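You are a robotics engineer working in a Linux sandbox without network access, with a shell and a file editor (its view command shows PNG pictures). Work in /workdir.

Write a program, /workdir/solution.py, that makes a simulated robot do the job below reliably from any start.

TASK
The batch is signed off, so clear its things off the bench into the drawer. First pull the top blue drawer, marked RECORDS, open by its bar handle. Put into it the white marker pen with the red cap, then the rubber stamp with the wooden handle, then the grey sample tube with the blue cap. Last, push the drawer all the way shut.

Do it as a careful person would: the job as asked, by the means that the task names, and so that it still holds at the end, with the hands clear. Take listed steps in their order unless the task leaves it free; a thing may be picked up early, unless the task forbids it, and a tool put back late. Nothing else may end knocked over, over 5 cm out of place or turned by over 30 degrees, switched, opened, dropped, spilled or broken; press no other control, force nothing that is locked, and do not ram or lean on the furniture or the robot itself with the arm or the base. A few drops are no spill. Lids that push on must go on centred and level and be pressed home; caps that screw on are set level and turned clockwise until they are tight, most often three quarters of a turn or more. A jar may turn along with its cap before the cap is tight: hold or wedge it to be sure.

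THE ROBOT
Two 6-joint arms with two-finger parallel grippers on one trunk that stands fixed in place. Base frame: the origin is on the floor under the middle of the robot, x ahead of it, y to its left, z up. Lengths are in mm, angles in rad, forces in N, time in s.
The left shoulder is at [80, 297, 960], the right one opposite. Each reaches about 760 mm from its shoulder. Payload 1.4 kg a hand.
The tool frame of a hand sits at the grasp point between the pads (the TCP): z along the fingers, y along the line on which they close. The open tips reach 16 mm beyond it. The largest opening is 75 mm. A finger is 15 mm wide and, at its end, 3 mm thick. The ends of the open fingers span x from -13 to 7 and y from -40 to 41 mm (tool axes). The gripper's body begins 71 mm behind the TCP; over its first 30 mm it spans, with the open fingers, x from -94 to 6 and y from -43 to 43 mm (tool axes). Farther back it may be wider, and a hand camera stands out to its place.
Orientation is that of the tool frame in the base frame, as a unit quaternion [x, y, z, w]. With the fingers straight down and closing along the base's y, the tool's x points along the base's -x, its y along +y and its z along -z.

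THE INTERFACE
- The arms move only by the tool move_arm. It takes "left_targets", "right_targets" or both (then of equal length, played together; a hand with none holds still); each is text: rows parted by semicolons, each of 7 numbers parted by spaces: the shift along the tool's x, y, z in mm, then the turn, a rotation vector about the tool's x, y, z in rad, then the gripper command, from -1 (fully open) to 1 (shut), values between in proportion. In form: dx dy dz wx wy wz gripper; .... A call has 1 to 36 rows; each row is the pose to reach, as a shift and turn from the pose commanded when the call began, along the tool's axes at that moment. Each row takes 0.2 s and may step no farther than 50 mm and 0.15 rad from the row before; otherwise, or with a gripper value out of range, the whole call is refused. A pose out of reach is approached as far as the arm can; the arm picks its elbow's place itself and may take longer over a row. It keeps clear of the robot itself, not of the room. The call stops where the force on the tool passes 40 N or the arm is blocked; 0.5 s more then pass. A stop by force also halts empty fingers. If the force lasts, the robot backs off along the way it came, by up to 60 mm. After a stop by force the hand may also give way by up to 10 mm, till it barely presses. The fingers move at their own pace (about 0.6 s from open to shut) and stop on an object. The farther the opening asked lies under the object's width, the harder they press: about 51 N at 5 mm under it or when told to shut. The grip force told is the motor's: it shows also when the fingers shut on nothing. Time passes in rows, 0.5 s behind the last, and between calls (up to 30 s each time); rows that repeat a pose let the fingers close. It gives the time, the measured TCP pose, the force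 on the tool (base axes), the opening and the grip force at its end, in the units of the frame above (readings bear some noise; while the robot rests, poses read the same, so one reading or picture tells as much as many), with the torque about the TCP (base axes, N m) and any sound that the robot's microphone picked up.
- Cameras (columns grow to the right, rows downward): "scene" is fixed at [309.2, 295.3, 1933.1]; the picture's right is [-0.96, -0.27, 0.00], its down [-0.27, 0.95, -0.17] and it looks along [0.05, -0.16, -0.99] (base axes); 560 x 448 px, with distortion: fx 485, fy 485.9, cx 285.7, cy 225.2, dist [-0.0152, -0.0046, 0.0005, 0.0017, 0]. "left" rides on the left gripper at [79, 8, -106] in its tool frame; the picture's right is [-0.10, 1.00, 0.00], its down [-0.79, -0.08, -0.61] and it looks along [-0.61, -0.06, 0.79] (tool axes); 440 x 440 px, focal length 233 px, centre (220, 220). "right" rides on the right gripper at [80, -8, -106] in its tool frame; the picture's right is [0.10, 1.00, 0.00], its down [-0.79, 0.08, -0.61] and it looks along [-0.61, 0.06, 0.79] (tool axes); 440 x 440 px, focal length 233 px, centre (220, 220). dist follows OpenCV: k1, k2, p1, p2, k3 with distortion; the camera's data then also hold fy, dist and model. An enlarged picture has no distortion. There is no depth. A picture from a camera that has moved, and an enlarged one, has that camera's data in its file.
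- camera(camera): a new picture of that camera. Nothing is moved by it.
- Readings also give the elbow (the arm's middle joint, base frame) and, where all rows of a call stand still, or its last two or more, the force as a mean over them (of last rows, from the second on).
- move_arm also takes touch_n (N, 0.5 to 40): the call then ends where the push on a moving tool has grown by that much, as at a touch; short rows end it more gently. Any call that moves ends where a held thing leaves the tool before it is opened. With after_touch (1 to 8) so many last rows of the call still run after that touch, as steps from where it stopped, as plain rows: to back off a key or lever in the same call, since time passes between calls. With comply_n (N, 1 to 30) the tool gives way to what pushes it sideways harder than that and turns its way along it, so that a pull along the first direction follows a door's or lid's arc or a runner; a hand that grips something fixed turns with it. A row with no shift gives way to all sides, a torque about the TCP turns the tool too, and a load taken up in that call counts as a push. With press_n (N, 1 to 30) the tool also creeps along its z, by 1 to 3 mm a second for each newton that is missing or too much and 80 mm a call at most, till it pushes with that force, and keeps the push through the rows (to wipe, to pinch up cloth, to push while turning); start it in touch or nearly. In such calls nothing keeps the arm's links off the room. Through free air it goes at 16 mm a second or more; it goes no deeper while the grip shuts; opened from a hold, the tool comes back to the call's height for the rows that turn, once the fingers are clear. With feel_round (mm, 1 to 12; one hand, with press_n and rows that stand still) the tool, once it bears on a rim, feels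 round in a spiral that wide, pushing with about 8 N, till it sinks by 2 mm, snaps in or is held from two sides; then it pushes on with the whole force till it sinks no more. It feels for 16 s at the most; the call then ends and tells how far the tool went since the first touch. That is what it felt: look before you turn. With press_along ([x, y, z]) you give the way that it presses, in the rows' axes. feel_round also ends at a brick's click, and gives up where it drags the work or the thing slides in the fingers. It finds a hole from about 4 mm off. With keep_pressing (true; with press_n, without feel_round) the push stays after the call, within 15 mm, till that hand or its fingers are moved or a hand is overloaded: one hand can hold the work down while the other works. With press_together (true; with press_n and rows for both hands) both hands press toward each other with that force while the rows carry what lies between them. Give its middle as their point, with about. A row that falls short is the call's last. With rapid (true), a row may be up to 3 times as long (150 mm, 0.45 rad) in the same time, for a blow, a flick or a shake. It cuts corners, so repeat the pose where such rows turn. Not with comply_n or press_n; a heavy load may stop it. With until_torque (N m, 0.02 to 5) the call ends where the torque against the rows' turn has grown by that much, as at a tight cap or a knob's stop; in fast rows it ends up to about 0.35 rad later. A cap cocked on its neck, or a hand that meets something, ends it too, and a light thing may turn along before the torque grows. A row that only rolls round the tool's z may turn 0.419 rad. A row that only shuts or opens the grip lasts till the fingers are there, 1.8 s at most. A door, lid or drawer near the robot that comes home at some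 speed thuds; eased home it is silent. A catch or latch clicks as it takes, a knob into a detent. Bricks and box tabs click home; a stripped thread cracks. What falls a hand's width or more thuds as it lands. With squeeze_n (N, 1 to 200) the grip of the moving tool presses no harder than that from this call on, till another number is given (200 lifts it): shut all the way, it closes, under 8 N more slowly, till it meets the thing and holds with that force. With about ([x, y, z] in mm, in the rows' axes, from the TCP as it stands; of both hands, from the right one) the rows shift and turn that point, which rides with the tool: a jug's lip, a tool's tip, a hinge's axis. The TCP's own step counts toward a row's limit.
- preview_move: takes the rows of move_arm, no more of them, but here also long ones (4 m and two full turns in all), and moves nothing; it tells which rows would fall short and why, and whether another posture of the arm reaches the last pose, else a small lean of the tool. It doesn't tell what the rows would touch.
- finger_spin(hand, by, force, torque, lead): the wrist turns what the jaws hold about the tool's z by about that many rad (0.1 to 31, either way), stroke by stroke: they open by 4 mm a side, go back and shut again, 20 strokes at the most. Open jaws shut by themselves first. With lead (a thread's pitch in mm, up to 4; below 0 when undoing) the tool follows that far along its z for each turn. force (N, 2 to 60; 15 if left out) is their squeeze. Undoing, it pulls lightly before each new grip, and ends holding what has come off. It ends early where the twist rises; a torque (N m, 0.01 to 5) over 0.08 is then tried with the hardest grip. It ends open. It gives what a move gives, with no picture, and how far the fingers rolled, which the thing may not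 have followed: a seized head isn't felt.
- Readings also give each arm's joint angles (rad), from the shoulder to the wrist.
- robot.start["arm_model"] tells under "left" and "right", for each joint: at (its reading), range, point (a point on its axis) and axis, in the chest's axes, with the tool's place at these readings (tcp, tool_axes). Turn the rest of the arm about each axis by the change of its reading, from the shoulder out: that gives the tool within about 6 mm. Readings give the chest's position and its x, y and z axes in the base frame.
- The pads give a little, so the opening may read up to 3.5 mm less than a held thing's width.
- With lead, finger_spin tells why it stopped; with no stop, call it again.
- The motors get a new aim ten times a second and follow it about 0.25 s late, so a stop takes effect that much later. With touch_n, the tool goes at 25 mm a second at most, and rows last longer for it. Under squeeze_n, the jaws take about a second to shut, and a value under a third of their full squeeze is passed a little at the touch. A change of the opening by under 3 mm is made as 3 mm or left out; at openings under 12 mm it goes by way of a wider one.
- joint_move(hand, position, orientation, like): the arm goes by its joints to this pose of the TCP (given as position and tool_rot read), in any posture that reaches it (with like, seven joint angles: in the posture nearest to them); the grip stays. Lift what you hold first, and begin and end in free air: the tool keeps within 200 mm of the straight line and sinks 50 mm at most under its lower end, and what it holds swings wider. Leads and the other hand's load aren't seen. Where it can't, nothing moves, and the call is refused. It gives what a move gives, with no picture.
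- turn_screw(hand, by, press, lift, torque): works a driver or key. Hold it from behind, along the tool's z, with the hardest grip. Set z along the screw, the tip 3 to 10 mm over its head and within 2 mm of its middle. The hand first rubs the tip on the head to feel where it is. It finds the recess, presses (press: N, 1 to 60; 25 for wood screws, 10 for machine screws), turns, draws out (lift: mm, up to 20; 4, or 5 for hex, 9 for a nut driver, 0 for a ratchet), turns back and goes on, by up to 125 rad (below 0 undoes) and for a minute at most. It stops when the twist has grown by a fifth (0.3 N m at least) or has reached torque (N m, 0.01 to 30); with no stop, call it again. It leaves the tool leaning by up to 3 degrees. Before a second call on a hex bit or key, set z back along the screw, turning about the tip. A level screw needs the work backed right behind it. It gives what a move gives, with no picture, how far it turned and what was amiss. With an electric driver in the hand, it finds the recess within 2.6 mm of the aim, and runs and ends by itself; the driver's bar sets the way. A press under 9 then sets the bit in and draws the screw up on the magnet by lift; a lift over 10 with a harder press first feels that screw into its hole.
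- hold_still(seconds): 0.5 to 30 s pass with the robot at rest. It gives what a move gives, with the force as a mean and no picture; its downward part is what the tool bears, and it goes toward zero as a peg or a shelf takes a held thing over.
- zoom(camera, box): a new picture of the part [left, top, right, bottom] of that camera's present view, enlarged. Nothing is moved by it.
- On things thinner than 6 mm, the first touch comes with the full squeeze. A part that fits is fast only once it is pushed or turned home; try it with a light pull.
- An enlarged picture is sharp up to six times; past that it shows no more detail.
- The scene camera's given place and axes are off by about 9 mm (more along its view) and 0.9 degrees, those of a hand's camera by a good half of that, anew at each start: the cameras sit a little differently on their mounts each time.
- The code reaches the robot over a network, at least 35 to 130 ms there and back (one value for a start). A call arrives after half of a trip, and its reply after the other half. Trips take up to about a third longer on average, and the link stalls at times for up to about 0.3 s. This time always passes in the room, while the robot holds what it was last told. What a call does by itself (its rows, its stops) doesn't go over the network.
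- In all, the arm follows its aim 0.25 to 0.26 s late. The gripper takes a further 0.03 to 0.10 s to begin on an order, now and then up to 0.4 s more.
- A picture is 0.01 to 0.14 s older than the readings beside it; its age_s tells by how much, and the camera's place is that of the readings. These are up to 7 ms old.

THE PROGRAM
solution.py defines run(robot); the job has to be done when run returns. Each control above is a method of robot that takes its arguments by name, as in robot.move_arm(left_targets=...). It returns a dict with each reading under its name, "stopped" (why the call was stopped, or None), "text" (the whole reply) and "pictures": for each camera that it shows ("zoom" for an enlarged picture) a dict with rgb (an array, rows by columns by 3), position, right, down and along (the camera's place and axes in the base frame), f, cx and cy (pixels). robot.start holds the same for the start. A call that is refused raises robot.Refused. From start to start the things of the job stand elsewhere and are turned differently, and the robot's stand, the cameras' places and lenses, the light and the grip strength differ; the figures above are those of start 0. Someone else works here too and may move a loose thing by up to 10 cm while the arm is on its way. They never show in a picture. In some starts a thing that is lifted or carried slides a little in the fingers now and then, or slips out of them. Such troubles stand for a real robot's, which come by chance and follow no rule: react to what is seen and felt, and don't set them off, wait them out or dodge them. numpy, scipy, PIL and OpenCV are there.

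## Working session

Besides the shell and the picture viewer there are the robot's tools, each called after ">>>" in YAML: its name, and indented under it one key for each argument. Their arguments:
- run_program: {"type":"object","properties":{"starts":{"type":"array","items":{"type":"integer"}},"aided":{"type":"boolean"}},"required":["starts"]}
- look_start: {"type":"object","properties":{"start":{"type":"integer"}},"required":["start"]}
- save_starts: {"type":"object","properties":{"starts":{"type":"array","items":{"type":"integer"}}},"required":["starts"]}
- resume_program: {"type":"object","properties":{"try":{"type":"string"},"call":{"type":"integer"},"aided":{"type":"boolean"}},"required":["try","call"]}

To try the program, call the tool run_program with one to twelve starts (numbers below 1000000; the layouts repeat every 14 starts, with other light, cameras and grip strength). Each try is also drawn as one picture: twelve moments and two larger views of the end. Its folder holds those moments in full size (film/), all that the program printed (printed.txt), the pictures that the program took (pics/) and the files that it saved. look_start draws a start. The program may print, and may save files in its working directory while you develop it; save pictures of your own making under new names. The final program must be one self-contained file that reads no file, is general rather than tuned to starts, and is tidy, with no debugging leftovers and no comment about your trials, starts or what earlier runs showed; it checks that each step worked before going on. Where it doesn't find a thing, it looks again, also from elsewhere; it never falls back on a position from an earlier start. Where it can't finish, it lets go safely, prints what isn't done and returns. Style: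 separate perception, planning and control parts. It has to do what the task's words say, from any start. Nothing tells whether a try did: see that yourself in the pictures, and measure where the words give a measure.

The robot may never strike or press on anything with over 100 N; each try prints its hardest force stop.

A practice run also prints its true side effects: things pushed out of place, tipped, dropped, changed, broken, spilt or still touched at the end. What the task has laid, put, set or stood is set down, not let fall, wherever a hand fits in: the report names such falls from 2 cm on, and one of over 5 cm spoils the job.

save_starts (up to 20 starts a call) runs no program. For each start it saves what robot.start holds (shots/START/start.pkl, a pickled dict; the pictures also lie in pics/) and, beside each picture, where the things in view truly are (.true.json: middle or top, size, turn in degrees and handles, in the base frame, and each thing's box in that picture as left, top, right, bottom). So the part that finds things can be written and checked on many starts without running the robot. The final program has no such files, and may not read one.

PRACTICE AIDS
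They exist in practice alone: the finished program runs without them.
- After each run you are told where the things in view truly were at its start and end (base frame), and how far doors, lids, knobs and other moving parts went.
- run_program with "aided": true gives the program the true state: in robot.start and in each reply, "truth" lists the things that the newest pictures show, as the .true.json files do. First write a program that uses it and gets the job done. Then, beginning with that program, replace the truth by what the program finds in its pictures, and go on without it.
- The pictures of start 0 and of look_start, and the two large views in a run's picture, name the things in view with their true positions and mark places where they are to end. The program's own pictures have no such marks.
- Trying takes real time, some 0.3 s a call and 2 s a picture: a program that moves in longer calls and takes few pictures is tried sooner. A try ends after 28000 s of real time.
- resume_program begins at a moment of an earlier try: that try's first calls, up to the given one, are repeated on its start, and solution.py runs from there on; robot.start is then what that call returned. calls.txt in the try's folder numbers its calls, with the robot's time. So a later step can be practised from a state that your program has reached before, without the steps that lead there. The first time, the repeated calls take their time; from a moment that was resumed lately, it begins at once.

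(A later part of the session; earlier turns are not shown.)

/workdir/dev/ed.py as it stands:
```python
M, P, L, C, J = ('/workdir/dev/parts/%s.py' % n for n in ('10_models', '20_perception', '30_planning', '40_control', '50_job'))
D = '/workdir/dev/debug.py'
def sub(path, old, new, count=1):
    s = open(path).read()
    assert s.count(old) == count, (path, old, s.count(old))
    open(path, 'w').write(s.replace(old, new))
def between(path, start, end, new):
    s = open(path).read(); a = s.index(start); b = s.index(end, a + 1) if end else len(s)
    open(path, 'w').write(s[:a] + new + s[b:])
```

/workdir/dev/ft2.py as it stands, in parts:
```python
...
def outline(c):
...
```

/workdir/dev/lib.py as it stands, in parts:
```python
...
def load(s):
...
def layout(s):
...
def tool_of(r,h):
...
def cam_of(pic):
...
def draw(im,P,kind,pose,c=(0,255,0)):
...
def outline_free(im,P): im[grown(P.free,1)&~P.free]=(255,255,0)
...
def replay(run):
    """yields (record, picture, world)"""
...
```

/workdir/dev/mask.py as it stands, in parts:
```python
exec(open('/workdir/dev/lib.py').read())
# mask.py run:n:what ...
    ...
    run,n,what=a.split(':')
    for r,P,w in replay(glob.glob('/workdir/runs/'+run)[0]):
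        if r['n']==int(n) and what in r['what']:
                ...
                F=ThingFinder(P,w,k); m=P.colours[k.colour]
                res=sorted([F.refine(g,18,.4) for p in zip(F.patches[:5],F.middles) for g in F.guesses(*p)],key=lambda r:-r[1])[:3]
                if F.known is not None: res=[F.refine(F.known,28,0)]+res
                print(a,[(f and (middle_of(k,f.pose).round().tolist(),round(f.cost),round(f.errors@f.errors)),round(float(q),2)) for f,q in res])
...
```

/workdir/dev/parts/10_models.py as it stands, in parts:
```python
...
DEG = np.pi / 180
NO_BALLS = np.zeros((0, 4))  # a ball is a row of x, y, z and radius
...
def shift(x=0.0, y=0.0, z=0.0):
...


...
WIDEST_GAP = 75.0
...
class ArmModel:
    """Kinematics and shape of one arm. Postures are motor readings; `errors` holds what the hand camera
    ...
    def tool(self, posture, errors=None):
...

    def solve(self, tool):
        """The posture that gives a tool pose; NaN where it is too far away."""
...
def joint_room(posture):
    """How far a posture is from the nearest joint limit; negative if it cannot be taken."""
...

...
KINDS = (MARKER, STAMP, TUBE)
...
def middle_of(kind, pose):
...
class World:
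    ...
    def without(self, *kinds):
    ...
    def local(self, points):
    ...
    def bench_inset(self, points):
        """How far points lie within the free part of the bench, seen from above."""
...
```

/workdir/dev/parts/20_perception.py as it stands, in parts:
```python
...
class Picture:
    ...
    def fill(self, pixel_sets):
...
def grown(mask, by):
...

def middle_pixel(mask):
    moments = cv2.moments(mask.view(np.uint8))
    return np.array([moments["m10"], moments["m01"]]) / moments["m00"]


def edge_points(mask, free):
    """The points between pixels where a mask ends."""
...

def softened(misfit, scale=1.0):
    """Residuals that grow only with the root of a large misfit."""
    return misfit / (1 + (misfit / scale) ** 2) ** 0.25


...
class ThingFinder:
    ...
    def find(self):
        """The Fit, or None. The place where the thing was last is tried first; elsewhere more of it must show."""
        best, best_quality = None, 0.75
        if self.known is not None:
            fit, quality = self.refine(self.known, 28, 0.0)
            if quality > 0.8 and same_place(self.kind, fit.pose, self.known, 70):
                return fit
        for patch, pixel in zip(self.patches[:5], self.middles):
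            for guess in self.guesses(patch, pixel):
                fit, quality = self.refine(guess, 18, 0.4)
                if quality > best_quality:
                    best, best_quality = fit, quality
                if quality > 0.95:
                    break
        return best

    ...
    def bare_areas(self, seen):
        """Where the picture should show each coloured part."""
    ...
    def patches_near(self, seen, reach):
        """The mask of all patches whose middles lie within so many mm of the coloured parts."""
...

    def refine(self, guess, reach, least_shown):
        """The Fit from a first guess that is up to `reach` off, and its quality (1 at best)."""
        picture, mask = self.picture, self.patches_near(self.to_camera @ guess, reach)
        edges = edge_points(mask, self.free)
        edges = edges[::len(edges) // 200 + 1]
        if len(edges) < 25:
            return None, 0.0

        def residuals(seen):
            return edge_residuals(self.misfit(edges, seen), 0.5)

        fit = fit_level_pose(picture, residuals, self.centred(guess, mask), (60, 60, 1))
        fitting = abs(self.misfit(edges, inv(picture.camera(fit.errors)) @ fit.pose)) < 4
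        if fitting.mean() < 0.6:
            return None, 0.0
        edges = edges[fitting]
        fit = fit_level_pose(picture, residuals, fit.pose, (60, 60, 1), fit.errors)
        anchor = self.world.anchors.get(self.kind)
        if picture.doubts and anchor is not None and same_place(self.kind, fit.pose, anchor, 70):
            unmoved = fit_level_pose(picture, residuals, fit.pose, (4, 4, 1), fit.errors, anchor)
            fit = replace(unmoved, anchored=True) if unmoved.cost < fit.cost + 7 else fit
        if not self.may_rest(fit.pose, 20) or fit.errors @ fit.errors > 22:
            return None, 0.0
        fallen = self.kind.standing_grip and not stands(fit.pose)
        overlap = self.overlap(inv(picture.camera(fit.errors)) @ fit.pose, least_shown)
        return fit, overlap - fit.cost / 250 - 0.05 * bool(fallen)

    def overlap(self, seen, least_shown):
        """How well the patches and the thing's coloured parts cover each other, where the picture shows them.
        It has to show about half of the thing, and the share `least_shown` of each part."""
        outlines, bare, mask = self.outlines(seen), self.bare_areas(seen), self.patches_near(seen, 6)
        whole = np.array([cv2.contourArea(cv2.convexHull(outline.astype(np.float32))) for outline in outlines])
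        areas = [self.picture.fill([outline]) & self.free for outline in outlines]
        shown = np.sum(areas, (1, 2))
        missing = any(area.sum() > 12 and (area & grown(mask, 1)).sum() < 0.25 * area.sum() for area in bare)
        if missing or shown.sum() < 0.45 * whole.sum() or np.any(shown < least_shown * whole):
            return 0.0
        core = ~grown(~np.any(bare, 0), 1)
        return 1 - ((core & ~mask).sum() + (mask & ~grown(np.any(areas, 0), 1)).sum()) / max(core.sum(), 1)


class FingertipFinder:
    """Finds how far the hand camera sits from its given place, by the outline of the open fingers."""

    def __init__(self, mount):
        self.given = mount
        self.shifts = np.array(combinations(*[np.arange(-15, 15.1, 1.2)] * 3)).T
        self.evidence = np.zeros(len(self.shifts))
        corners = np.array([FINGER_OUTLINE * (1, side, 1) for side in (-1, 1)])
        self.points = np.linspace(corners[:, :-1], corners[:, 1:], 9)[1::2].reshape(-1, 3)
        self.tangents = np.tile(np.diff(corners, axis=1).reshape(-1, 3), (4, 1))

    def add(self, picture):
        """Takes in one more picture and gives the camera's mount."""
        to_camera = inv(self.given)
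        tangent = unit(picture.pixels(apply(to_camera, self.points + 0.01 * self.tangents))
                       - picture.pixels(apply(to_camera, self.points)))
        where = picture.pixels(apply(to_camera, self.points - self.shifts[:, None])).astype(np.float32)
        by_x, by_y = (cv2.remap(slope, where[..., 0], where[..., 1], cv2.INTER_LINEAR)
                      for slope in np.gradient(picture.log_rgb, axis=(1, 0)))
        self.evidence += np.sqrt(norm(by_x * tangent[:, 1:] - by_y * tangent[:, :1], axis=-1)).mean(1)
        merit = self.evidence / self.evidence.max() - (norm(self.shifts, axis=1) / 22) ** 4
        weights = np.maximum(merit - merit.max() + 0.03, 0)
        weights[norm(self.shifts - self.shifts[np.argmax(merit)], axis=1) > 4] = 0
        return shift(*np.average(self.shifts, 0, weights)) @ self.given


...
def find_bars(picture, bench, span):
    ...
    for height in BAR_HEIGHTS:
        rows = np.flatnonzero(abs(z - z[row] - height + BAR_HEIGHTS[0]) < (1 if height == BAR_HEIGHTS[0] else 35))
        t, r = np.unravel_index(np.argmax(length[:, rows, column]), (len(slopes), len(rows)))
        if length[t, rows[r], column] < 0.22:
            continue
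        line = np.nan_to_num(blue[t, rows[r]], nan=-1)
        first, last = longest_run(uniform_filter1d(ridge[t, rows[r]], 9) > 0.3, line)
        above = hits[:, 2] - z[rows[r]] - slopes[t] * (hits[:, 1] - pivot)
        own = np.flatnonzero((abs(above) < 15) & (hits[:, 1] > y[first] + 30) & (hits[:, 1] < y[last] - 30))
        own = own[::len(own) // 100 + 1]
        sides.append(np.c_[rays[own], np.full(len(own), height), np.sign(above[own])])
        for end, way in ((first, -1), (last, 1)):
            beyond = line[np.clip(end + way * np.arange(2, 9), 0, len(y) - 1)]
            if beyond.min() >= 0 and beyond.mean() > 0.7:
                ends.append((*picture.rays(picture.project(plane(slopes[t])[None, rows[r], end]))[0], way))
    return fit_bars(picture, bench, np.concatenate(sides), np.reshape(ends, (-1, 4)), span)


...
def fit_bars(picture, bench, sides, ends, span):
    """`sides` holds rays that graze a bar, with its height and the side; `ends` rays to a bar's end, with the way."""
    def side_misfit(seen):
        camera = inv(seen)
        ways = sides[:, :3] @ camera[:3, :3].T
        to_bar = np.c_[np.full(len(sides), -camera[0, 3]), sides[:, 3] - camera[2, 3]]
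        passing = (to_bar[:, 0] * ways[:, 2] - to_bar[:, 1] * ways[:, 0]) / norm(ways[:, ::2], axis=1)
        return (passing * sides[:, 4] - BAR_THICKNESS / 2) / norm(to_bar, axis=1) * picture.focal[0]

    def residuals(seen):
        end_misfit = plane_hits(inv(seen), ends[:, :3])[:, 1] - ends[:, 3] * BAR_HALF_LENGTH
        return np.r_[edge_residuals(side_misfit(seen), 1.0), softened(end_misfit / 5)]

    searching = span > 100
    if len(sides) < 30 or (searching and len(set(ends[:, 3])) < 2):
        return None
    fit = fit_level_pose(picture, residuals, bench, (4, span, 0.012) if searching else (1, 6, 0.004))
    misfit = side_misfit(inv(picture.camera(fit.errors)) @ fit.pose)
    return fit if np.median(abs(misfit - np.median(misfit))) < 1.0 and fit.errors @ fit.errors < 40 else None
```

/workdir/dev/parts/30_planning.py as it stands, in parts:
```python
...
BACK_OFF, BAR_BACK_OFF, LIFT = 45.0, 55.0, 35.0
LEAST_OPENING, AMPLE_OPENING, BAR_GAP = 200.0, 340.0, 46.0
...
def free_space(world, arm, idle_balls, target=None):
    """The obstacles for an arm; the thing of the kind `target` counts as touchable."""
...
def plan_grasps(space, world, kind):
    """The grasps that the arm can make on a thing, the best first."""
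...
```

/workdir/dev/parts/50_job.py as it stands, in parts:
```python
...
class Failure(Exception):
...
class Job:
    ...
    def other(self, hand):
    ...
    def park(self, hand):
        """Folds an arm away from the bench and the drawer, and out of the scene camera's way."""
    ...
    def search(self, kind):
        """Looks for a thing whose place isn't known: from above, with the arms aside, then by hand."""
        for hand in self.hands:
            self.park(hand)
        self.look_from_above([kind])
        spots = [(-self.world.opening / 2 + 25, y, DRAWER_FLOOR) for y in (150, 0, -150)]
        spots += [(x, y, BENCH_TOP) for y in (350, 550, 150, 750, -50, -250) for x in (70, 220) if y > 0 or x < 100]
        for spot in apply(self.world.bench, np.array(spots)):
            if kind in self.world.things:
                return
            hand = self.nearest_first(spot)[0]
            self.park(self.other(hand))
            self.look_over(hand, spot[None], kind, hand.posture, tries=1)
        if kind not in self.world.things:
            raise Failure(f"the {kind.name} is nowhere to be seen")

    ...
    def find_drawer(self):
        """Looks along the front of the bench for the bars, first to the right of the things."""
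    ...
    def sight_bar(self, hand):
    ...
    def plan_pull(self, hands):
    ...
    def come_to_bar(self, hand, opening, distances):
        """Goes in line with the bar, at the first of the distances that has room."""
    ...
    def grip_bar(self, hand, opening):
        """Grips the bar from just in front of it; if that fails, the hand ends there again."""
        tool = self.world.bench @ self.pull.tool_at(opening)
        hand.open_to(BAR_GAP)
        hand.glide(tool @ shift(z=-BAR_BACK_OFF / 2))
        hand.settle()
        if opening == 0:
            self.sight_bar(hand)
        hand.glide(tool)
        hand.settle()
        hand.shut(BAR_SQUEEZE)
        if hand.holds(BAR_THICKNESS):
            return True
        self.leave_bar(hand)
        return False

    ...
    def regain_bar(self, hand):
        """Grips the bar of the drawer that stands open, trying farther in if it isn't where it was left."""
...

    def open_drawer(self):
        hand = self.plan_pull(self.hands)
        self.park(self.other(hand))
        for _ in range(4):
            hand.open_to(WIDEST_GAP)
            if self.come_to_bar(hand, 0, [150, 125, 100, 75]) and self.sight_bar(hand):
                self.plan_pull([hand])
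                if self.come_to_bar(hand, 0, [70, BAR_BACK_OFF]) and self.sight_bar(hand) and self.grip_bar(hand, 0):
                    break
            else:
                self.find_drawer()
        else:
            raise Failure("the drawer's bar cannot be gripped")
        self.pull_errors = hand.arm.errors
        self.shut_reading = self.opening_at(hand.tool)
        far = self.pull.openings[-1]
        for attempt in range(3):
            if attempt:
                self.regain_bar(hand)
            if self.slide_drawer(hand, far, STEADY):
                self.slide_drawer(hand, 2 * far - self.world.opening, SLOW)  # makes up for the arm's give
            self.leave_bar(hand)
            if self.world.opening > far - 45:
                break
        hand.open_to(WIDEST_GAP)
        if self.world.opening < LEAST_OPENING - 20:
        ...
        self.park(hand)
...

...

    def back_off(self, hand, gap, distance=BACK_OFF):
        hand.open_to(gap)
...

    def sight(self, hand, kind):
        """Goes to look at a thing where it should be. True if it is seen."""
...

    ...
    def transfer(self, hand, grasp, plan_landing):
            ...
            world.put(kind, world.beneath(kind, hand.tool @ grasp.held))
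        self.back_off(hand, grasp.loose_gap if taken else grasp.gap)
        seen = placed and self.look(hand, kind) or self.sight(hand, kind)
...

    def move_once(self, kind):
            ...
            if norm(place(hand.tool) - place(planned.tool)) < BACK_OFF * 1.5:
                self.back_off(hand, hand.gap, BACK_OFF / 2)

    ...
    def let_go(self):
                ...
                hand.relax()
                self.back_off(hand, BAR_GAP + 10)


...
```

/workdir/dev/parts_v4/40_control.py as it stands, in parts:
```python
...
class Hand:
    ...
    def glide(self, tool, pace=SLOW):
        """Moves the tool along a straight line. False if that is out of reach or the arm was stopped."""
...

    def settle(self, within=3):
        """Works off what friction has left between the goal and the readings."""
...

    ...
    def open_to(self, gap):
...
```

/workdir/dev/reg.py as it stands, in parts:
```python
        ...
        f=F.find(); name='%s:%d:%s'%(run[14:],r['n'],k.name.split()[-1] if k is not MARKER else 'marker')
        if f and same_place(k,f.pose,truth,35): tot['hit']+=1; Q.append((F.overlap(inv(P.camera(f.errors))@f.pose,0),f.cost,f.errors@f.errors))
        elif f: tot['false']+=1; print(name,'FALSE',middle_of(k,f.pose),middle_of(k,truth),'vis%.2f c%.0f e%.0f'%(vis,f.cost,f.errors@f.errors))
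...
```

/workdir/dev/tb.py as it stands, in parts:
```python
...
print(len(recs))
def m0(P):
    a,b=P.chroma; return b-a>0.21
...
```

View /workdir/v/t.png

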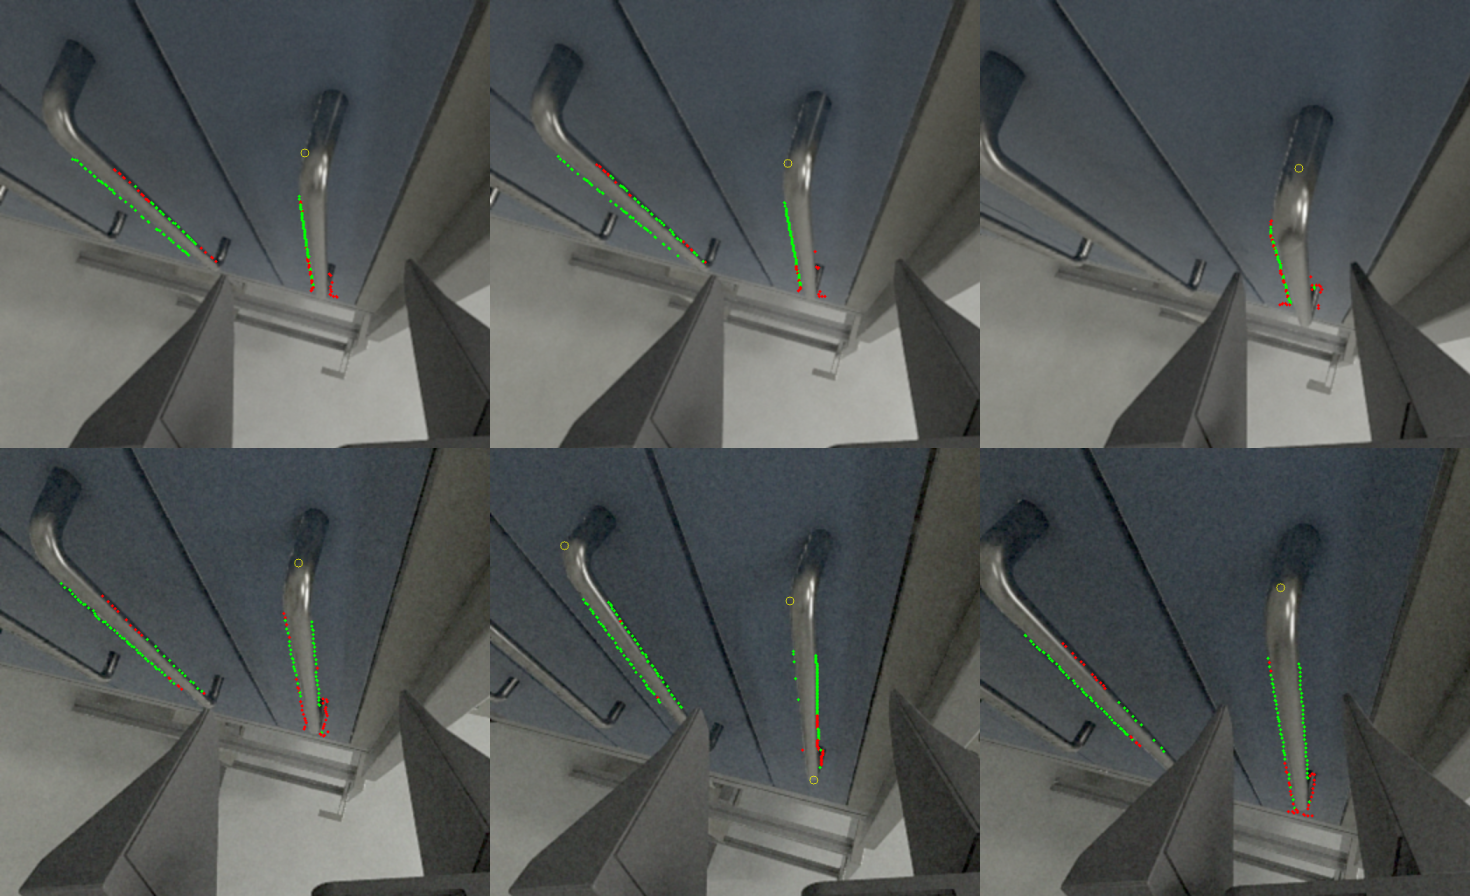

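```bash
cd /workdir; python3 dev/reg.py 020 021 | tail -8; python3 - <<'EOF'
exec(open('dev/ed.py').read())
sub(P,'def softened(','''def thinned(edges, count):
    """Some of the edge points. The stride is odd, as the two sides of an outline come in turns."""
    return edges[::len(edges) // count | 1]


def softened(''')
sub(P,'''        edges = edge_points(mask, self.free)
        edges = edges[::len(edges) // 200 + 1]
''','''        edges = thinned(edge_points(mask, self.free), 110)
''')
sub(P,'''        own = np.flatnonzero((abs(above) < 15) & (hits[:, 1] > y[first] + 30) & (hits[:, 1] < y[last] - 30))
        own = own[::len(own) // 100 + 1]
''','''        low, high = np.clip((y[first] + 25, y[last] - 25), -span - 55, span + 55)
        own = thinned(np.flatnonzero((abs(above) < 15) & (hits[:, 1] > low) & (hits[:, 1] < high)), 60)
''')
sub(P,'np.median(misfit))) < 1.0 and','np.median(misfit))) < 1.3 and')
EOF
python3 /tmp/a.py; sed -i 's/def m0(P):/def m0(P):\n    return P.colours["cabinet"]/' dev/tb.py; python3 dev/tb.py old;  python3 dev/reg.py 020 021 | tail -8
```

```text
021_start56:18:tube miss vis0.96
021_start60:12:marker miss vis1.11
021_start66:20:marker miss vis1.07
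{'hit': 620, 'miss': 7, 'false': 3, 'part': 246} 98s
overlap,cost,e pct 1 10 50 90 99
 [[ 0.92  0.95  0.99  1.    1.  ]
 [ 1.07  1.4   3.36 10.   14.5 ]
 [ 0.    0.    0.25  1.7   4.52]]
116 1 med 0.2985335792167834 mad 1.0800221182186247 e 3.0807054964594314 c 28.934304848082924
021_start62 6 True
115 1 med -0.12116495876737857 mad 0.7988316491269296 e 4.140608090728746 c 28.951238181698002
021_start62 8 True
49 1 med 0.9021329495055088 mad 1.3939579224490017 e 15.310635406796525 c 78.29021318730926
021_start62 9 False
135 1 med -0.1273884500489974 mad 1.0028349388522906 e 5.408517983800769 c 33.078129568668665
020_start48 6 True
125 3 med -0.21415226397359816 mad 0.4926398758269913 e 2.0971883224847594 c 12.55142694217036
020_start48 14 True
124 1 med -0.6505227099067528 mad 0.6714824445269256 e 1.8251770207076485 c 17.149015056115566
020_start48 15 True
172
old 2 ['020_48:9', '021_62:9'] [ 2.51  5.66 28.94] [0.74 2.31 4.5 ]
021_start60:12:marker miss vis1.11
021_start62 9 bars missed, span 30
021_start66:20:marker miss vis1.07
{'hit': 621, 'miss': 6, 'false': 3, 'part': 246} 106s
overlap,cost,e pct 1 10 50 90 99
 [[ 0.92  0.96  0.99  1.    1.  ]
 [ 1.08  1.46  3.64 10.57 14.2 ]
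 [ 0.    0.    0.26  1.73  4.87]]
```

```bash
cd /workdir; python3 - <<'EOF'
import cv2
im=cv2.imread('/workdir/v/t.png'); cv2.imwrite('/workdir/v/t.png',cv2.resize(im,None,fx=.6,fy=.6,interpolation=cv2.INTER_AREA))
EOF
grep -E 'bars|plan_pull' runs/021_start62/log.txt runs/020_start48/log.txt| cut -c1-150; python3 dev/reg.py 020 021 | grep FALSE
```

```text
runs/021_start62/log.txt: #4 bars [640.5 520.4   0. ] c2 e0.5 jump[-1.6 15.8  2.5]
runs/021_start62/log.txt: plan_pull([<<run_path>.Hand object at 0x)->left 340.0 [ 0.7 -0.6 -0.2] [ 0.7 -0.6 -0.2] [0.2s]
runs/021_start62/log.txt:  #5 bars [639.3 520.5   0. ] c8 e0.9 jump[-10.3   1.7   0.8]
runs/021_start62/log.txt: plan_pull([<<run_path>.Hand object at 0x)->left 340.0 [ 0.7 -0.6 -0.2] [ 0.7 -0.6 -0.2] [0.1s]
runs/021_start62/log.txt:  #6 bars None
runs/021_start62/log.txt:  #7 bars [640.8 520.4   0. ] c11 e1.6 jump[-0.1 -0.5  0.6]
runs/021_start62/log.txt: plan_pull([<<run_path>.Hand object at 0x)->left 340.0 [ 0.7 -0.6 -0.2] [ 0.7 -0.6 -0.2] [0.1s]
runs/021_start62/log.txt:  #8 bars [639.5 520.5   0. ] c22 e1.5 jump[-1.9 -0.4  1.9]
runs/021_start62/log.txt:   #9 bars None
runs/020_start48/log.txt: #4 bars [630.6 489.2   0. ] c4 e0.8 jump[14.9 15.8  0.9]
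runs/020_start48/log.txt: plan_pull([<<run_path>.Hand object at 0x)->left 340.0 [ 0.8 -0.5 -0.3] [ 0.7 -0.6 -0.3] [0.2s]
runs/020_start48/log.txt:  #5 bars [629.4 489.3   0. ] c13 e3.3 jump[-15.1   3.3  -8.9]
runs/020_start48/log.txt: plan_pull([<<run_path>.Hand object at 0x)->left 340.0 [ 0.7 -0.6 -0.2] [ 0.7 -0.6 -0.2] [0.1s]
runs/020_start48/log.txt:  #6 bars None
runs/020_start48/log.txt:  #7 bars None
runs/020_start48/log.txt:  #8 bars None
runs/020_start48/log.txt:  #9 bars None
runs/020_start48/log.txt:  #10 bars [616.2 490.6   0. ] c16 e2.1 jump[-1.4  1.5 -3.9]
runs/020_start48/log.txt:  #11 bars None
runs/020_start48/log.txt:  #12 bars [624.2 489.8   0. ] c11 e0.9 jump[ 2.9 -1.3  2.6]
runs/020_start48/log.txt:  #13 bars [623.5 489.8   0. ] c28 e2.1 jump[-3.3  3.3 -2.3]
runs/020_start48/log.txt: plan_pull([<<run_path>.Hand object at 0x)->left 340.0 [ 0.9 -0.4 -0.3] [ 0.8 -0.5 -0.4] [0.2s]
runs/020_start48/log.txt:  #14 bars [627.5 489.9   0. ] c20 e2.6 jump[ 7.9 -5.8 -1.1]
runs/020_start48/log.txt:   #15 bars None
020_start43:17:marker FALSE [231.01 502.45 858.8 ] [284.78 499.63 858.8 ] vis1.09 c4 e2
020_start43:18:marker FALSE [232.17 502.24 858.8 ] [284.78 499.63 858.8 ] vis1.08 c8 e2
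020_start43:19:marker FALSE [231.82 502.25 858.8 ] [284.78 499.63 858.8 ] vis0.78 c7 e1
```

View /workdir/v/t.png

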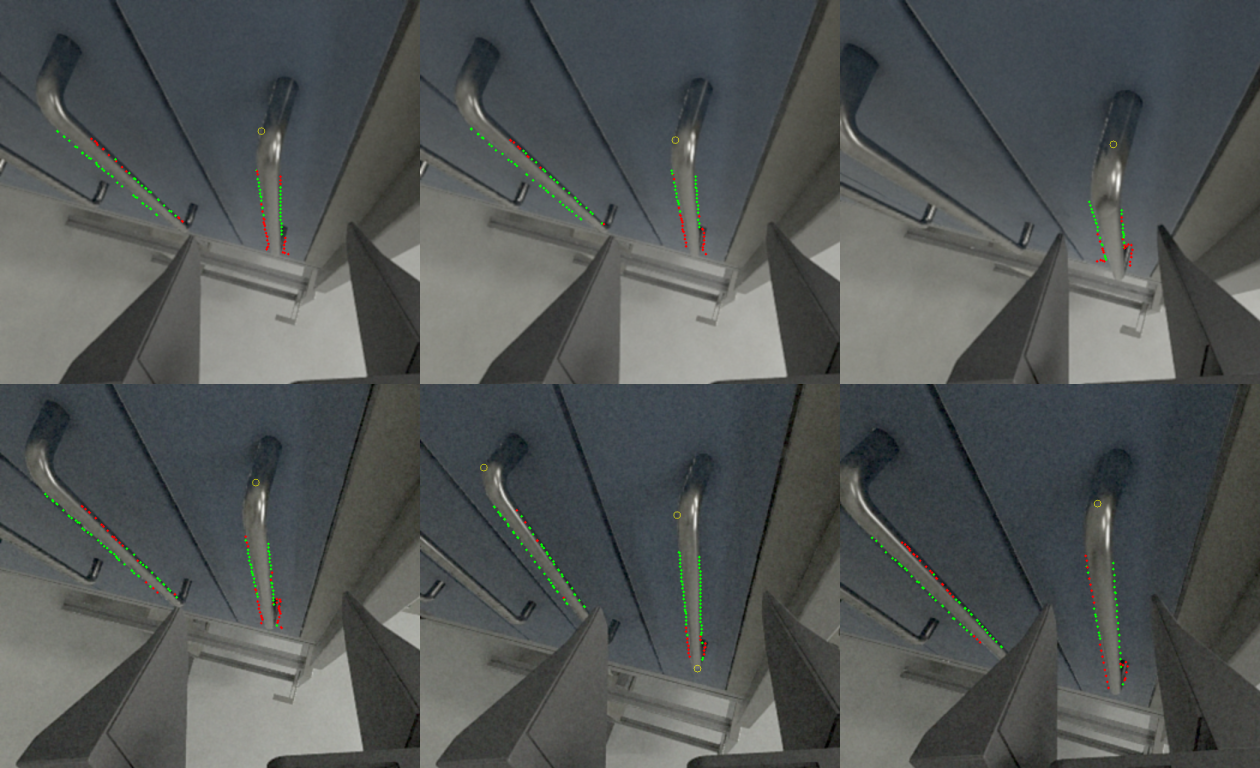

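```bash
cd /workdir; grep -n -E '(glide|go)\(.*->False' runs/02[01]*/log.txt | cut -c1-150; awk '/^shut_drawer/{p=1} p' runs/021_start59/log.txt | cut -c1-140 | head -22;  grep -A8 -E 'line_up.*->None' runs/021_start66/log.txt runs/020_start46/log.txt -h | cut -c1-140
```

```text
runs/020_start48/log.txt:59: glide([552. 112. 771.])->False lag[1.2 3.5 1.3] gap46.0 F3 t62 [0.0s]
runs/020_start52/log.txt:32: glide([390.  58. 768.])->False lag[1.  1.  2.4] gap45.8 F4 t38 [0.0s]
runs/020_start54/log.txt:32: glide([372.   0. 764.])->False lag[0.6 1.  1.1] gap45.8 F4 t35 [0.0s]
runs/021_start59/log.txt:147:   go(left,arr)->False [ 605. -118.  780.] lag[-2.7  1.6 -6. ] gap54.4 F7 t189 [2.4s]
shut_drawer()->None  [3.8s]
 park(right)->None  [0.0s]
 regain_bar(left)->None  [3.7s]
  come_to_bar(left,337.1,[55.0, 45.0])->True  [3.6s]
   go(left,arr)->False [ 605. -118.  780.] lag[-2.7  1.6 -6. ] gap54.4 F7 t189 [2.4s]
   go(left,arr)->True [ 423. -163.  756.] lag[-1.1  3.7 -5. ] gap54.4 F13 t198 [1.2s]
  grip_bar(left,337.1)->True  [0.0s]
   glide([ 439. -164.  753.])->True lag[ 0.5 -0.9  1.1] gap45.6 F7 t201 [0.0s]
   settle()->None lag[ 0.5 -0.9  1.1] gap45.6 F7 t201 [0.0s]
   glide([ 463. -160.  740.])->True lag[ 0.9 -1.3  2.7] gap45.6 F7 t202 [0.0s]
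   settle()->None lag[ 0.6 -0.2 -1.7] gap45.6 F2 t203 [0.0s]
   shut(40)->None lag[3.7 2.2 4.2] gap11.8 F6 t206 [0.0s]
 slide_drawer(left,30,14.0)->True opening 39.7 lag[-9.4 -4.4 -2.1] gap11.8 F10 t216 [0.0s]
 push_home(left)->True opening -4.2 lag[-15.  -10.1  -1. ] gap11.8 F16 t242 [0.1s]
  glide([691.  73. 741.],1.0)->True lag[-10.7  -5.9  -1. ] gap11.8 F13 t221 [0.0s]
  glide([693.  75. 741.],1.0)->True lag[-9.8 -4.3 -0.7] gap11.8 F12 t223 [0.0s]
  glide([695.  77. 741.],1.0)->True lag[-10.3  -5.1  -0.7] gap11.8 F18 t225 [0.0s]
  glide([697.  79. 741.],1.0)->True lag[-10.1  -4.5  -1.3] gap11.8 F8 t227 [0.0s]
  glide([699.  81. 741.],1.0)->True lag[-10.7  -5.7  -0.7] gap11.8 F13 t229 [0.0s]
  glide([701.  83. 741.],1.0)->True lag[-11.3  -7.1  -1.2] gap11.8 F12 t230 [0.0s]
  glide([704.  86. 741.],1.0)->True lag[-10.3  -5.3  -1.2] gap11.8 F9 t232 [0.0s]
  glide([706.  88. 741.],1.0)->True lag[-11.   -5.8  -0.8] gap11.8 F11 t234 [0.0s]
  line_up(left,G(marker pen s3.5 gap62 tilt37))->None  [0.8s]
   go(left,arr)->True [352. 813. 910.] lag[0.1 2.1 5.7] gap74.9 F6 t86 [0.1s]
   look(left,marker pen)->False  [0.7s]
    #20 rubber stamp [495. 609. 875.] h-53 c3 e0.3 jump[-2.4 -4.2  0.1]
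  glide([342. 801. 922.])->True lag[-1.4 -1.3 -4.4] gap74.9 F8 t90 [0.0s]
 look_from_above([Kind(name='marker pen', colou)->None  [0.2s]
  #21 marker pen [437. 818. 859.] h172 c12 e0.0
  #22 rubber stamp [495. 608. 875.] h-57 c10 e0.0
  #23 sample tube [421. 703. 898.] h34 c4 e0.0
--
  line_up(left,G(rubber stamp s8.3 gap75 tilt28))->None  [0.4s]
   go(left,arr)->True [447. 414. 948.] lag[-2.1  1.5 -2.9] gap74.9 F8 t102 [0.0s]
   look(left,rubber stamp)->False  [0.4s]
    #19 sample tube [413. 387. 898.] h-30 c4 e1.4 jump[6.2 4.1 0.9]
  glide([434. 406. 967.])->True lag[ 0.4 -0.4  0.2] gap74.9 F4 t105 [0.0s]
 look_from_above([Kind(name='rubber stamp', col)->None  [0.2s]
 move_once(rubber stamp)->None  [2.8s]
  park(right)->None  [0.0s]
  sight(left,rubber stamp)->True  [0.8s]
```

```bash
cd /workdir; python3 dev/mask.py 021_start66:20:marker 020_start46:19:stamp 021_start60:12:marker 021_start56:18:tube; python3 - <<'EOF'
exec(open('/workdir/dev/lib.py').read())
ims=[]
for run,n in (('021_start66',20),('020_start46',19),('021_start60',12),('021_start56',18)):
    for r,P,w in replay('/workdir/runs/'+run):
        if r['n']==n:
            im=P.rgb.copy()
            for k,p in w.things.items(): draw(im,P,k,p)
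            outline_free(im,P); ims.append(cv2.resize(im,(330,330))); break
t=cv2.imread('/workdir/v/t.png'); cv2.imwrite('/workdir/v/t.png',np.vstack([t,np.hstack(ims)[...,::-1]]))
EOF
```

```text
021_start66:20:marker [(([438.0, 819.0, 859.0], 7, 1), -0.03), (([438.0, 819.0, 859.0], 7, 1), -0.03), (([361.0, 832.0, 859.0], 15, 1), -0.06)]
020_start46:19:stamp [(([470.0, 429.0, 875.0], 2, 2), -0.01)]
021_start60:12:marker [(([349.0, 490.0, 859.0], 6, 2), -0.03), (([349.0, 490.0, 859.0], 6, 2), -0.03), (([339.0, 395.0, 859.0], 11, 2), -0.05)]
021_start56:18:tube [(([560.0, 407.0, 898.0], 3, 2), -0.01), (([560.0, 407.0, 898.0], 3, 2), -0.01), (([560.0, 407.0, 898.0], 3, 2), -0.01), (([560.0, 407.0, 898.0], 3, 3), -0.01)]
```

View /workdir/v/t.png

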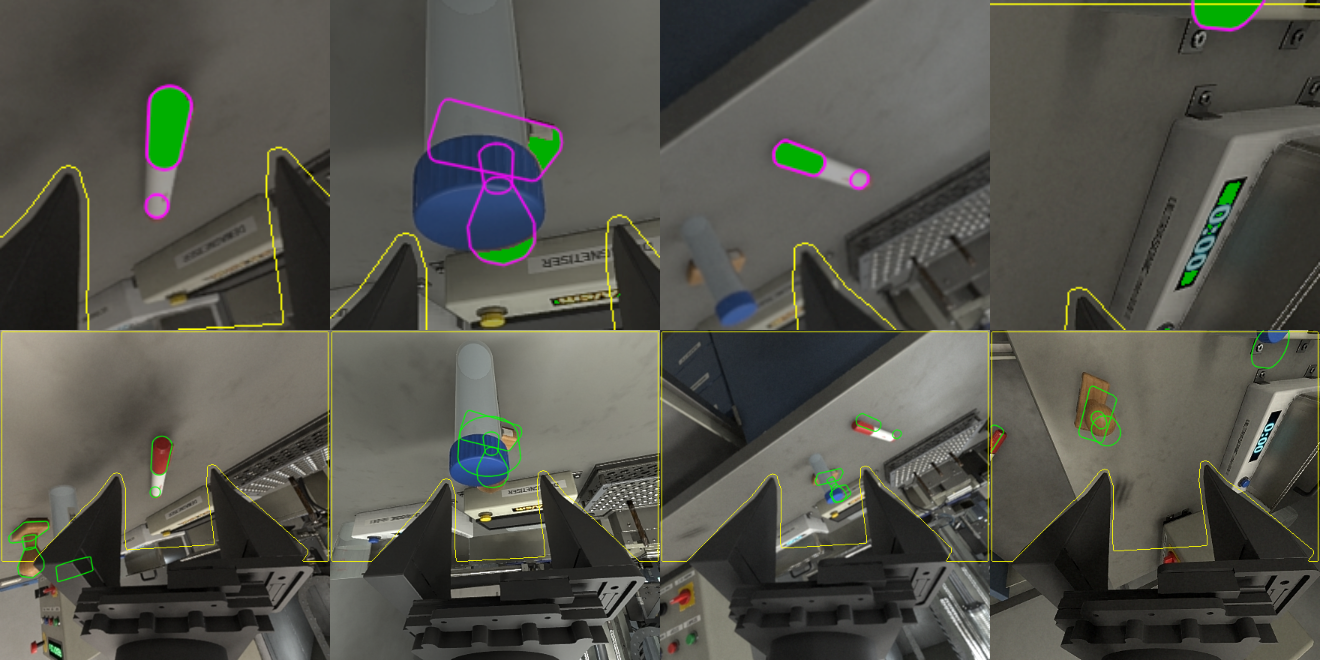

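```bash
cd /workdir; python3 - <<'EOF'
exec(open('dev/ed.py').read())
sub(P,'def middle_pixel(','''def shrunk(mask):
    return ~grown(~mask, 1)


def middle_pixel(''')
sub(P,'self.refine(self.known, 28, 0.0)','self.refine(self.known, expected=True)')
sub(P,'self.refine(guess, 18, 0.4)','self.refine(guess, expected=False)')
sub(P,'''    def refine(self, guess, reach, least_shown):
        """The Fit from a first guess that is up to `reach` off, and its quality (1 at best)."""
        picture, mask = self.picture, self.patches_near(self.to_camera @ guess, reach)''','''    def refine(self, guess, expected):
        """The Fit from a first guess, and its quality (1 at best)."""
        picture, mask = self.picture, self.patches_near(self.to_camera @ guess, 28 if expected else 18)''')
sub(P,'@ fit.pose, least_shown)','@ fit.pose, expected)')
between(P,'    def overlap(self','class FingertipFinder','''    def overlap(self, seen, expected):
        """How well the patches and the thing's coloured parts cover each other, where the picture shows them.
        It has to show about half of the thing and, where that isn't expected, some of each part."""
        outlines, bare, mask = self.outlines(seen), self.bare_areas(seen), self.patches_near(seen, 6)
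        whole = np.array([cv2.contourArea(cv2.convexHull(outline.astype(np.float32))) for outline in outlines])
        areas = [self.picture.fill([outline]) & self.free for outline in outlines]
        shown = np.sum(areas, (1, 2))
        colourless = any(area.sum() > 12 and (area & grown(mask, 1)).sum() < 0.25 * area.sum()
                         for area in (map(shrunk, bare) if expected else bare))
        if colourless or shown.sum() < 0.45 * whole.sum() or (not expected and np.any(shown < 0.4 * whole)):
            return 0.0
        core = shrunk(np.any(bare, 0))
        return 1 - ((core & ~mask).sum() + (mask & ~grown(np.any(areas, 0), 1)).sum()) / max(core.sum(), 1)


''')
sub(C,'''    def settle(self''','''    def back_off(self, gap, distance):
        """Opens the fingers and draws them back along their length, as far as the arm reaches."""
        self.open_to(gap)
        tools = self.arm.tool(self.goal) @ shift(z=-np.linspace(distance, 0, 6))
        self.glide(tools[np.argmax(joint_room(self.arm.solve(tools)) > 0.01)])

    def settle(self''')
between(J,'    def back_off(self','    def sight(self','')
sub(J,'''        hand.open_to(BAR_GAP)
        hand.glide(hand.tool @ shift(z=-BAR_BACK_OFF))
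''','''        hand.back_off(BAR_GAP, BAR_BACK_OFF)
''')
sub(J,'self.back_off(hand, grasp.loose_gap if taken else grasp.gap)','hand.back_off(grasp.loose_gap if taken else grasp.gap, BACK_OFF)')
sub(J,'self.back_off(hand, hand.gap, BACK_OFF / 2)','hand.back_off(hand.gap, BACK_OFF / 2)')
sub(J,'self.back_off(hand, BAR_GAP + 10)','hand.back_off(BAR_GAP + 10, BACK_OFF)')
sub(J,'''        self.park(self.other(hand))
        for _ in range(3):
            self.regain_bar(hand)''','''        self.park(self.other(hand))
        self.park(hand)
        for _ in range(3):
            self.regain_bar(hand)''')
between(J,'    def open_drawer(self):','        self.pull_errors = hand.arm.errors','''    def first_grip(self, hand):
        """Closes in on the shut drawer's bar, sighting it on the way, and grips it."""
        for attempt in range(5):
            hand.open_to(WIDEST_GAP)
            if not (self.come_to_bar(hand, 0, [150, 125, 100, 75]) and self.sight_bar(hand)):
                self.find_drawer()
                continue
            self.plan_pull([hand])
            near = self.come_to_bar(hand, 0, [70, BAR_BACK_OFF])
            if near and (self.sight_bar(hand) or attempt > 0) and self.grip_bar(hand, 0):
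                return
        raise Failure("the drawer's bar cannot be gripped")

    def open_drawer(self):
        hand = self.plan_pull(self.hands)
        self.park(self.other(hand))
        self.first_grip(hand)
''')
EOF
sed -i 's/F.refine(g,18,.4)/F.refine(g,False)/; s/F.refine(F.known,28,0)/F.refine(F.known,True)/' dev/mask.py; sed -i 's/@f.pose,0),f.cost/@f.pose,True),f.cost/' dev/reg.py; python3 dev/reg.py 020 021; cat dev/tp.py; grep -h ' NEW' runs/0[12]*/log.txt | wc -l
```

```text
020_start43:13:marker miss vis1.06
020_start43:14:marker miss vis1.04
020_start43:17:marker FALSE [231.01 502.45 858.8 ] [284.78 499.63 858.8 ] vis1.09 c4 e2
020_start43:18:marker FALSE [232.17 502.24 858.8 ] [284.78 499.63 858.8 ] vis1.08 c8 e2
020_start43:19:marker FALSE [231.82 502.25 858.8 ] [284.78 499.63 858.8 ] vis0.78 c7 e1
020_start46:20:tube miss vis1.03
020_start48 9 bars missed, span 300
021_start56:18:tube miss vis0.96
021_start62 9 bars missed, span 30
{'hit': 623, 'miss': 4, 'false': 3, 'part': 246} 136s
overlap,cost,e pct 1 10 50 90 99
 [[ 0.92  0.96  0.99  1.    1.  ]
 [ 1.09  1.46  3.65 10.57 14.19]
 [ 0.    0.    0.26  1.75  4.86]]
exec(open('/workdir/dev/lib.py').read())
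def py(t): z=t[:3,2]; return (round(np.degrees(np.arctan2(-z[2],z[0]))),round(np.degrees(np.arcsin(z[1]))),int(np.sign(t[1,0])))
def ang(t): z=t[:3,2]; return round(np.degrees(np.arccos(-z[2])))
for s in map(int,sys.argv[1:]):
    d,_=load(s); w=layout(s); t0=time.time()
    A={h:ArmModel(h,inv(tool_of(d,h))@cam_of(d['pictures'][h])) for h in('left','right')}
    Q={h:q_of(d,h) for h in A}
    none=np.zeros((0,4))
    pulls=[plan_pull(free_space(w,A[h],none)) for h in A]
    print('L',s,'things',len(w.things),[p and '%s %d %.1f y%d %s %s'%(p.arm.side,p.openings[-1],p.score,p.tools[0,1,3],py(p.tools[0]),py(p.tools[-1])) for p in pulls],'%.1fs'%(time.time()-t0))
    pull=max([p for p in pulls if p],key=lambda p:p.score); w.opening=pull.openings[-1]
    for k in KINDS:
        if k not in w.things: continue
        t0=time.time(); sp=free_space(w,A['left'],none,k)
        G=plan_grasps(sp,w,k); g=plan_transfer(sp,w,k,plan_landing_in_drawer)
        if g is None:
            g=plan_transfer(sp,w,k,plan_landing_on_bench)
            print('   ',k.name,len(G),'NO DIRECT; bench:',g and (ang(g.tool),w.local(place(plan_landing_on_bench(sp,w,g)[0]))),'%.1fs'%(time.time()-t0)); del w.things[k]; continue
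        land,sc=plan_landing_in_drawer(sp,w,g); t1=time.time()
        tool=g.tool; q0=A['left'].solve(lifted(tool)); q1=A['left'].solve(leaving_poses(land@inv(g.held))[0])
        cs=replace(sp,touchable_balls=none,gap=g.width).holding(k,g.held)
        r=plan_route(cs,q0,q1,carrying_leeway(w,k,g.held,w.things[k])); t2=time.time()
        vs=free_space(w,A['left'],none); vs=replace(vs,boxes=vs.boxes+(OVER_THE_THINGS,))
        V=plan_views(vs,apply(w.things[k],k.balls[:,:3]),(210,330),(.5,1.6),A['left'].solve(tool@shift(z=-45)))
        print('   ',k.name,len(G),'tilt',ang(tool),'gap',g.gap,'gs %.1f'%g.score,'land',w.local(middle_of(k,land)).round(),'ls %.1f'%sc,'route',None if r is None else len(r),'views',len(V),'%.1f %.1f %.1fs'%(t1-t0,t2-t1,time.time()-t2))
        w.things[k]=land
13
```

```bash
cd /workdir; cat > dev/tr.py <<'EOF'
exec(open('/workdir/dev/lib.py').read())
rng=np.random.default_rng(1)
for s in map(int,sys.argv[1:]):
    d,_=load(s); w=layout(s); w.opening=300
    A={h:ArmModel(h,inv(tool_of(d,h))@cam_of(d['pictures'][h])) for h in('left','right')}
    line='L%d'%s
    for k in KINDS:
        if k not in w.things: continue
        res=[]
        for i in range(24):
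            a=i*15*DEG; r=(60,100)[i%2]; p=shift(r*np.cos(a),r*np.sin(a))@w.things[k]
            if w.bench_inset(middle_of(k,p))<40 or w.local(middle_of(k,p))[0]>270: continue
            w2=w.without(*KINDS); w2.things[k]=p
            G=plan_grasps(free_space(w2,A['left'],NO_BALLS,k),w2,k)
            res.append((G[0].score if G else -99,norm((middle_of(k,p)-A['left'].foot)[:2])))
        res=np.array(res); bad=res[res[:,0]==-99]
        line+=' | %s r%.0f none %d/%d poor %d %s'%(k.name[:6],norm((middle_of(k,w.things[k])-A['left'].foot)[:2]),len(bad),len(res),((res[:,0]<0)&(res[:,0]>-99)).sum(),np.sort(bad[:,1]).round().astype(int).tolist() or '')
    print(line,flush=True)
EOF
python3 dev/tr.py 0 1 2 3 4 5 6 7 8 9 10 11 12 13; grep -h -B0 ' NEW' runs/0[12]*/log.txt -H | cut -c1-110
```

```text
L0 | marker r364 none 0/23 poor 0  | rubber r440 none 0/15 poor 0  | sample r521 none 0/15 poor 0 
L1 | marker r325 none 0/21 poor 0  | rubber r476 none 0/13 poor 0  | sample r399 none 0/24 poor 0 
L2 | marker r363 none 0/23 poor 0  | rubber r419 none 0/21 poor 0  | sample r464 none 0/19 poor 0 
L3 | marker r343 none 0/13 poor 0  | rubber r473 none 0/23 poor 0  | sample r466 none 0/15 poor 0 
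L4 | marker r339 none 0/21 poor 0  | rubber r428 none 0/24 poor 0  | sample r359 none 0/19 poor 0 
L5 | marker r405 none 0/19 poor 0  | rubber r550 none 0/23 poor 0  | sample r496 none 0/21 poor 0 
L6 | marker r335 none 0/17 poor 0  | rubber r504 none 0/24 poor 0  | sample r431 none 0/22 poor 0 
L7 | marker r382 none 0/24 poor 0  | rubber r456 none 0/19 poor 0  | sample r330 none 0/21 poor 0 
L8 | marker r363 none 0/19 poor 0  | rubber r323 none 0/13 poor 0  | sample r408 none 0/21 poor 0 
L9 | marker r599 none 1/13 poor 2 [699] | rubber r703 none 8/22 poor 0 [726, 742, 749, 750, 759, 762, 766, 786] | sample r591 none 0/17 poor 0 
L10 | marker r627 none 4/24 poor 3 [694, 708, 722, 726] | rubber r521 none 0/13 poor 0  | sample r534 none 0/15 poor 0 
L11 | marker r642 none 9/24 poor 3 [677, 680, 693, 696, 702, 712, 720, 737, 740] | rubber r676 none 6/23 poor 0 [728, 729, 736, 748, 752, 774] | sample r594 none 0/17 poor 0 
L12 | marker r548 none 0/21 poor 0  | rubber r483 none 0/13 poor 0  | sample r501 none 0/17 poor 0 
L13 | marker r491 none 0/24 poor 0  | rubber r330 none 0/9 poor 0  | sample r388 none 0/21 poor 0 
runs/013_start16/log.txt:    #12 marker pen [446. 446. 859.] h174 c4 e1.4 NEW jump[  3.8 -15.2  -5.3]
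--
runs/013_start18/log.txt:     #18 marker pen [329. 438. 859.] h-102 c8 e0.2 NEW jump[ 0.4 -1.2  0.3]
--
runs/014_start23/log.txt:    #16 marker pen [600. 507. 859.] h-100 c6 e0.3 NEW jump[-1.6 -0.4 -1.4]
--
runs/014_start24/log.txt:     #21 marker pen [434. 787. 859.] h172 c6 e2.1 NEW jump[-0.3 -0.1  3.9]
--
runs/014_start24/log.txt:    #28 marker pen [354. 806. 859.] h-8 c3 e0.7 NEW jump[ 2.3 -2.2 -1.6]
--
runs/014_start24/log.txt:    #43 marker pen [349. 801. 859.] h-7 c7 e0.5 NEW jump[-0.1 -0.4  1.6]
--
runs/014_start24/log.txt:    #44 sample tube [423. 674. 865.] h149 LYING c18 e3.1 NEW jump[-4.4  3.8  2. ]
--
runs/015_start17/log.txt:    #13 marker pen [399. 437. 859.] h-175 c3 e0.4 NEW jump[ 1.3  0.1 -3.3]
--
runs/016_start23/log.txt:    #14 marker pen [682. 495. 859.] h-99 c7 e1.1 NEW jump[  8.5 -10.5  -1.7]
--
runs/016_start23/log.txt:     #69 sample tube [684. 212. 865.] h82 LYING c11 e2.9 NEW jump[6.  1.1 4.5]
--
runs/016_start37/log.txt:     #15 marker pen [679. 470. 859.] h-110 c4 e0.2 NEW jump[ 0.1 -0.1 -1. ]
--
runs/016_start38/log.txt:     #39 sample tube [461. 998. 865.] h-178 LYING c3 e1.7 NEW jump[-2.5 -8.4  5.5]
--
runs/020_start43/log.txt:     #17 marker pen [231. 502. 859.] h8 c4 e1.5 NEW jump[ 0.3  3.3 -2.4]
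```

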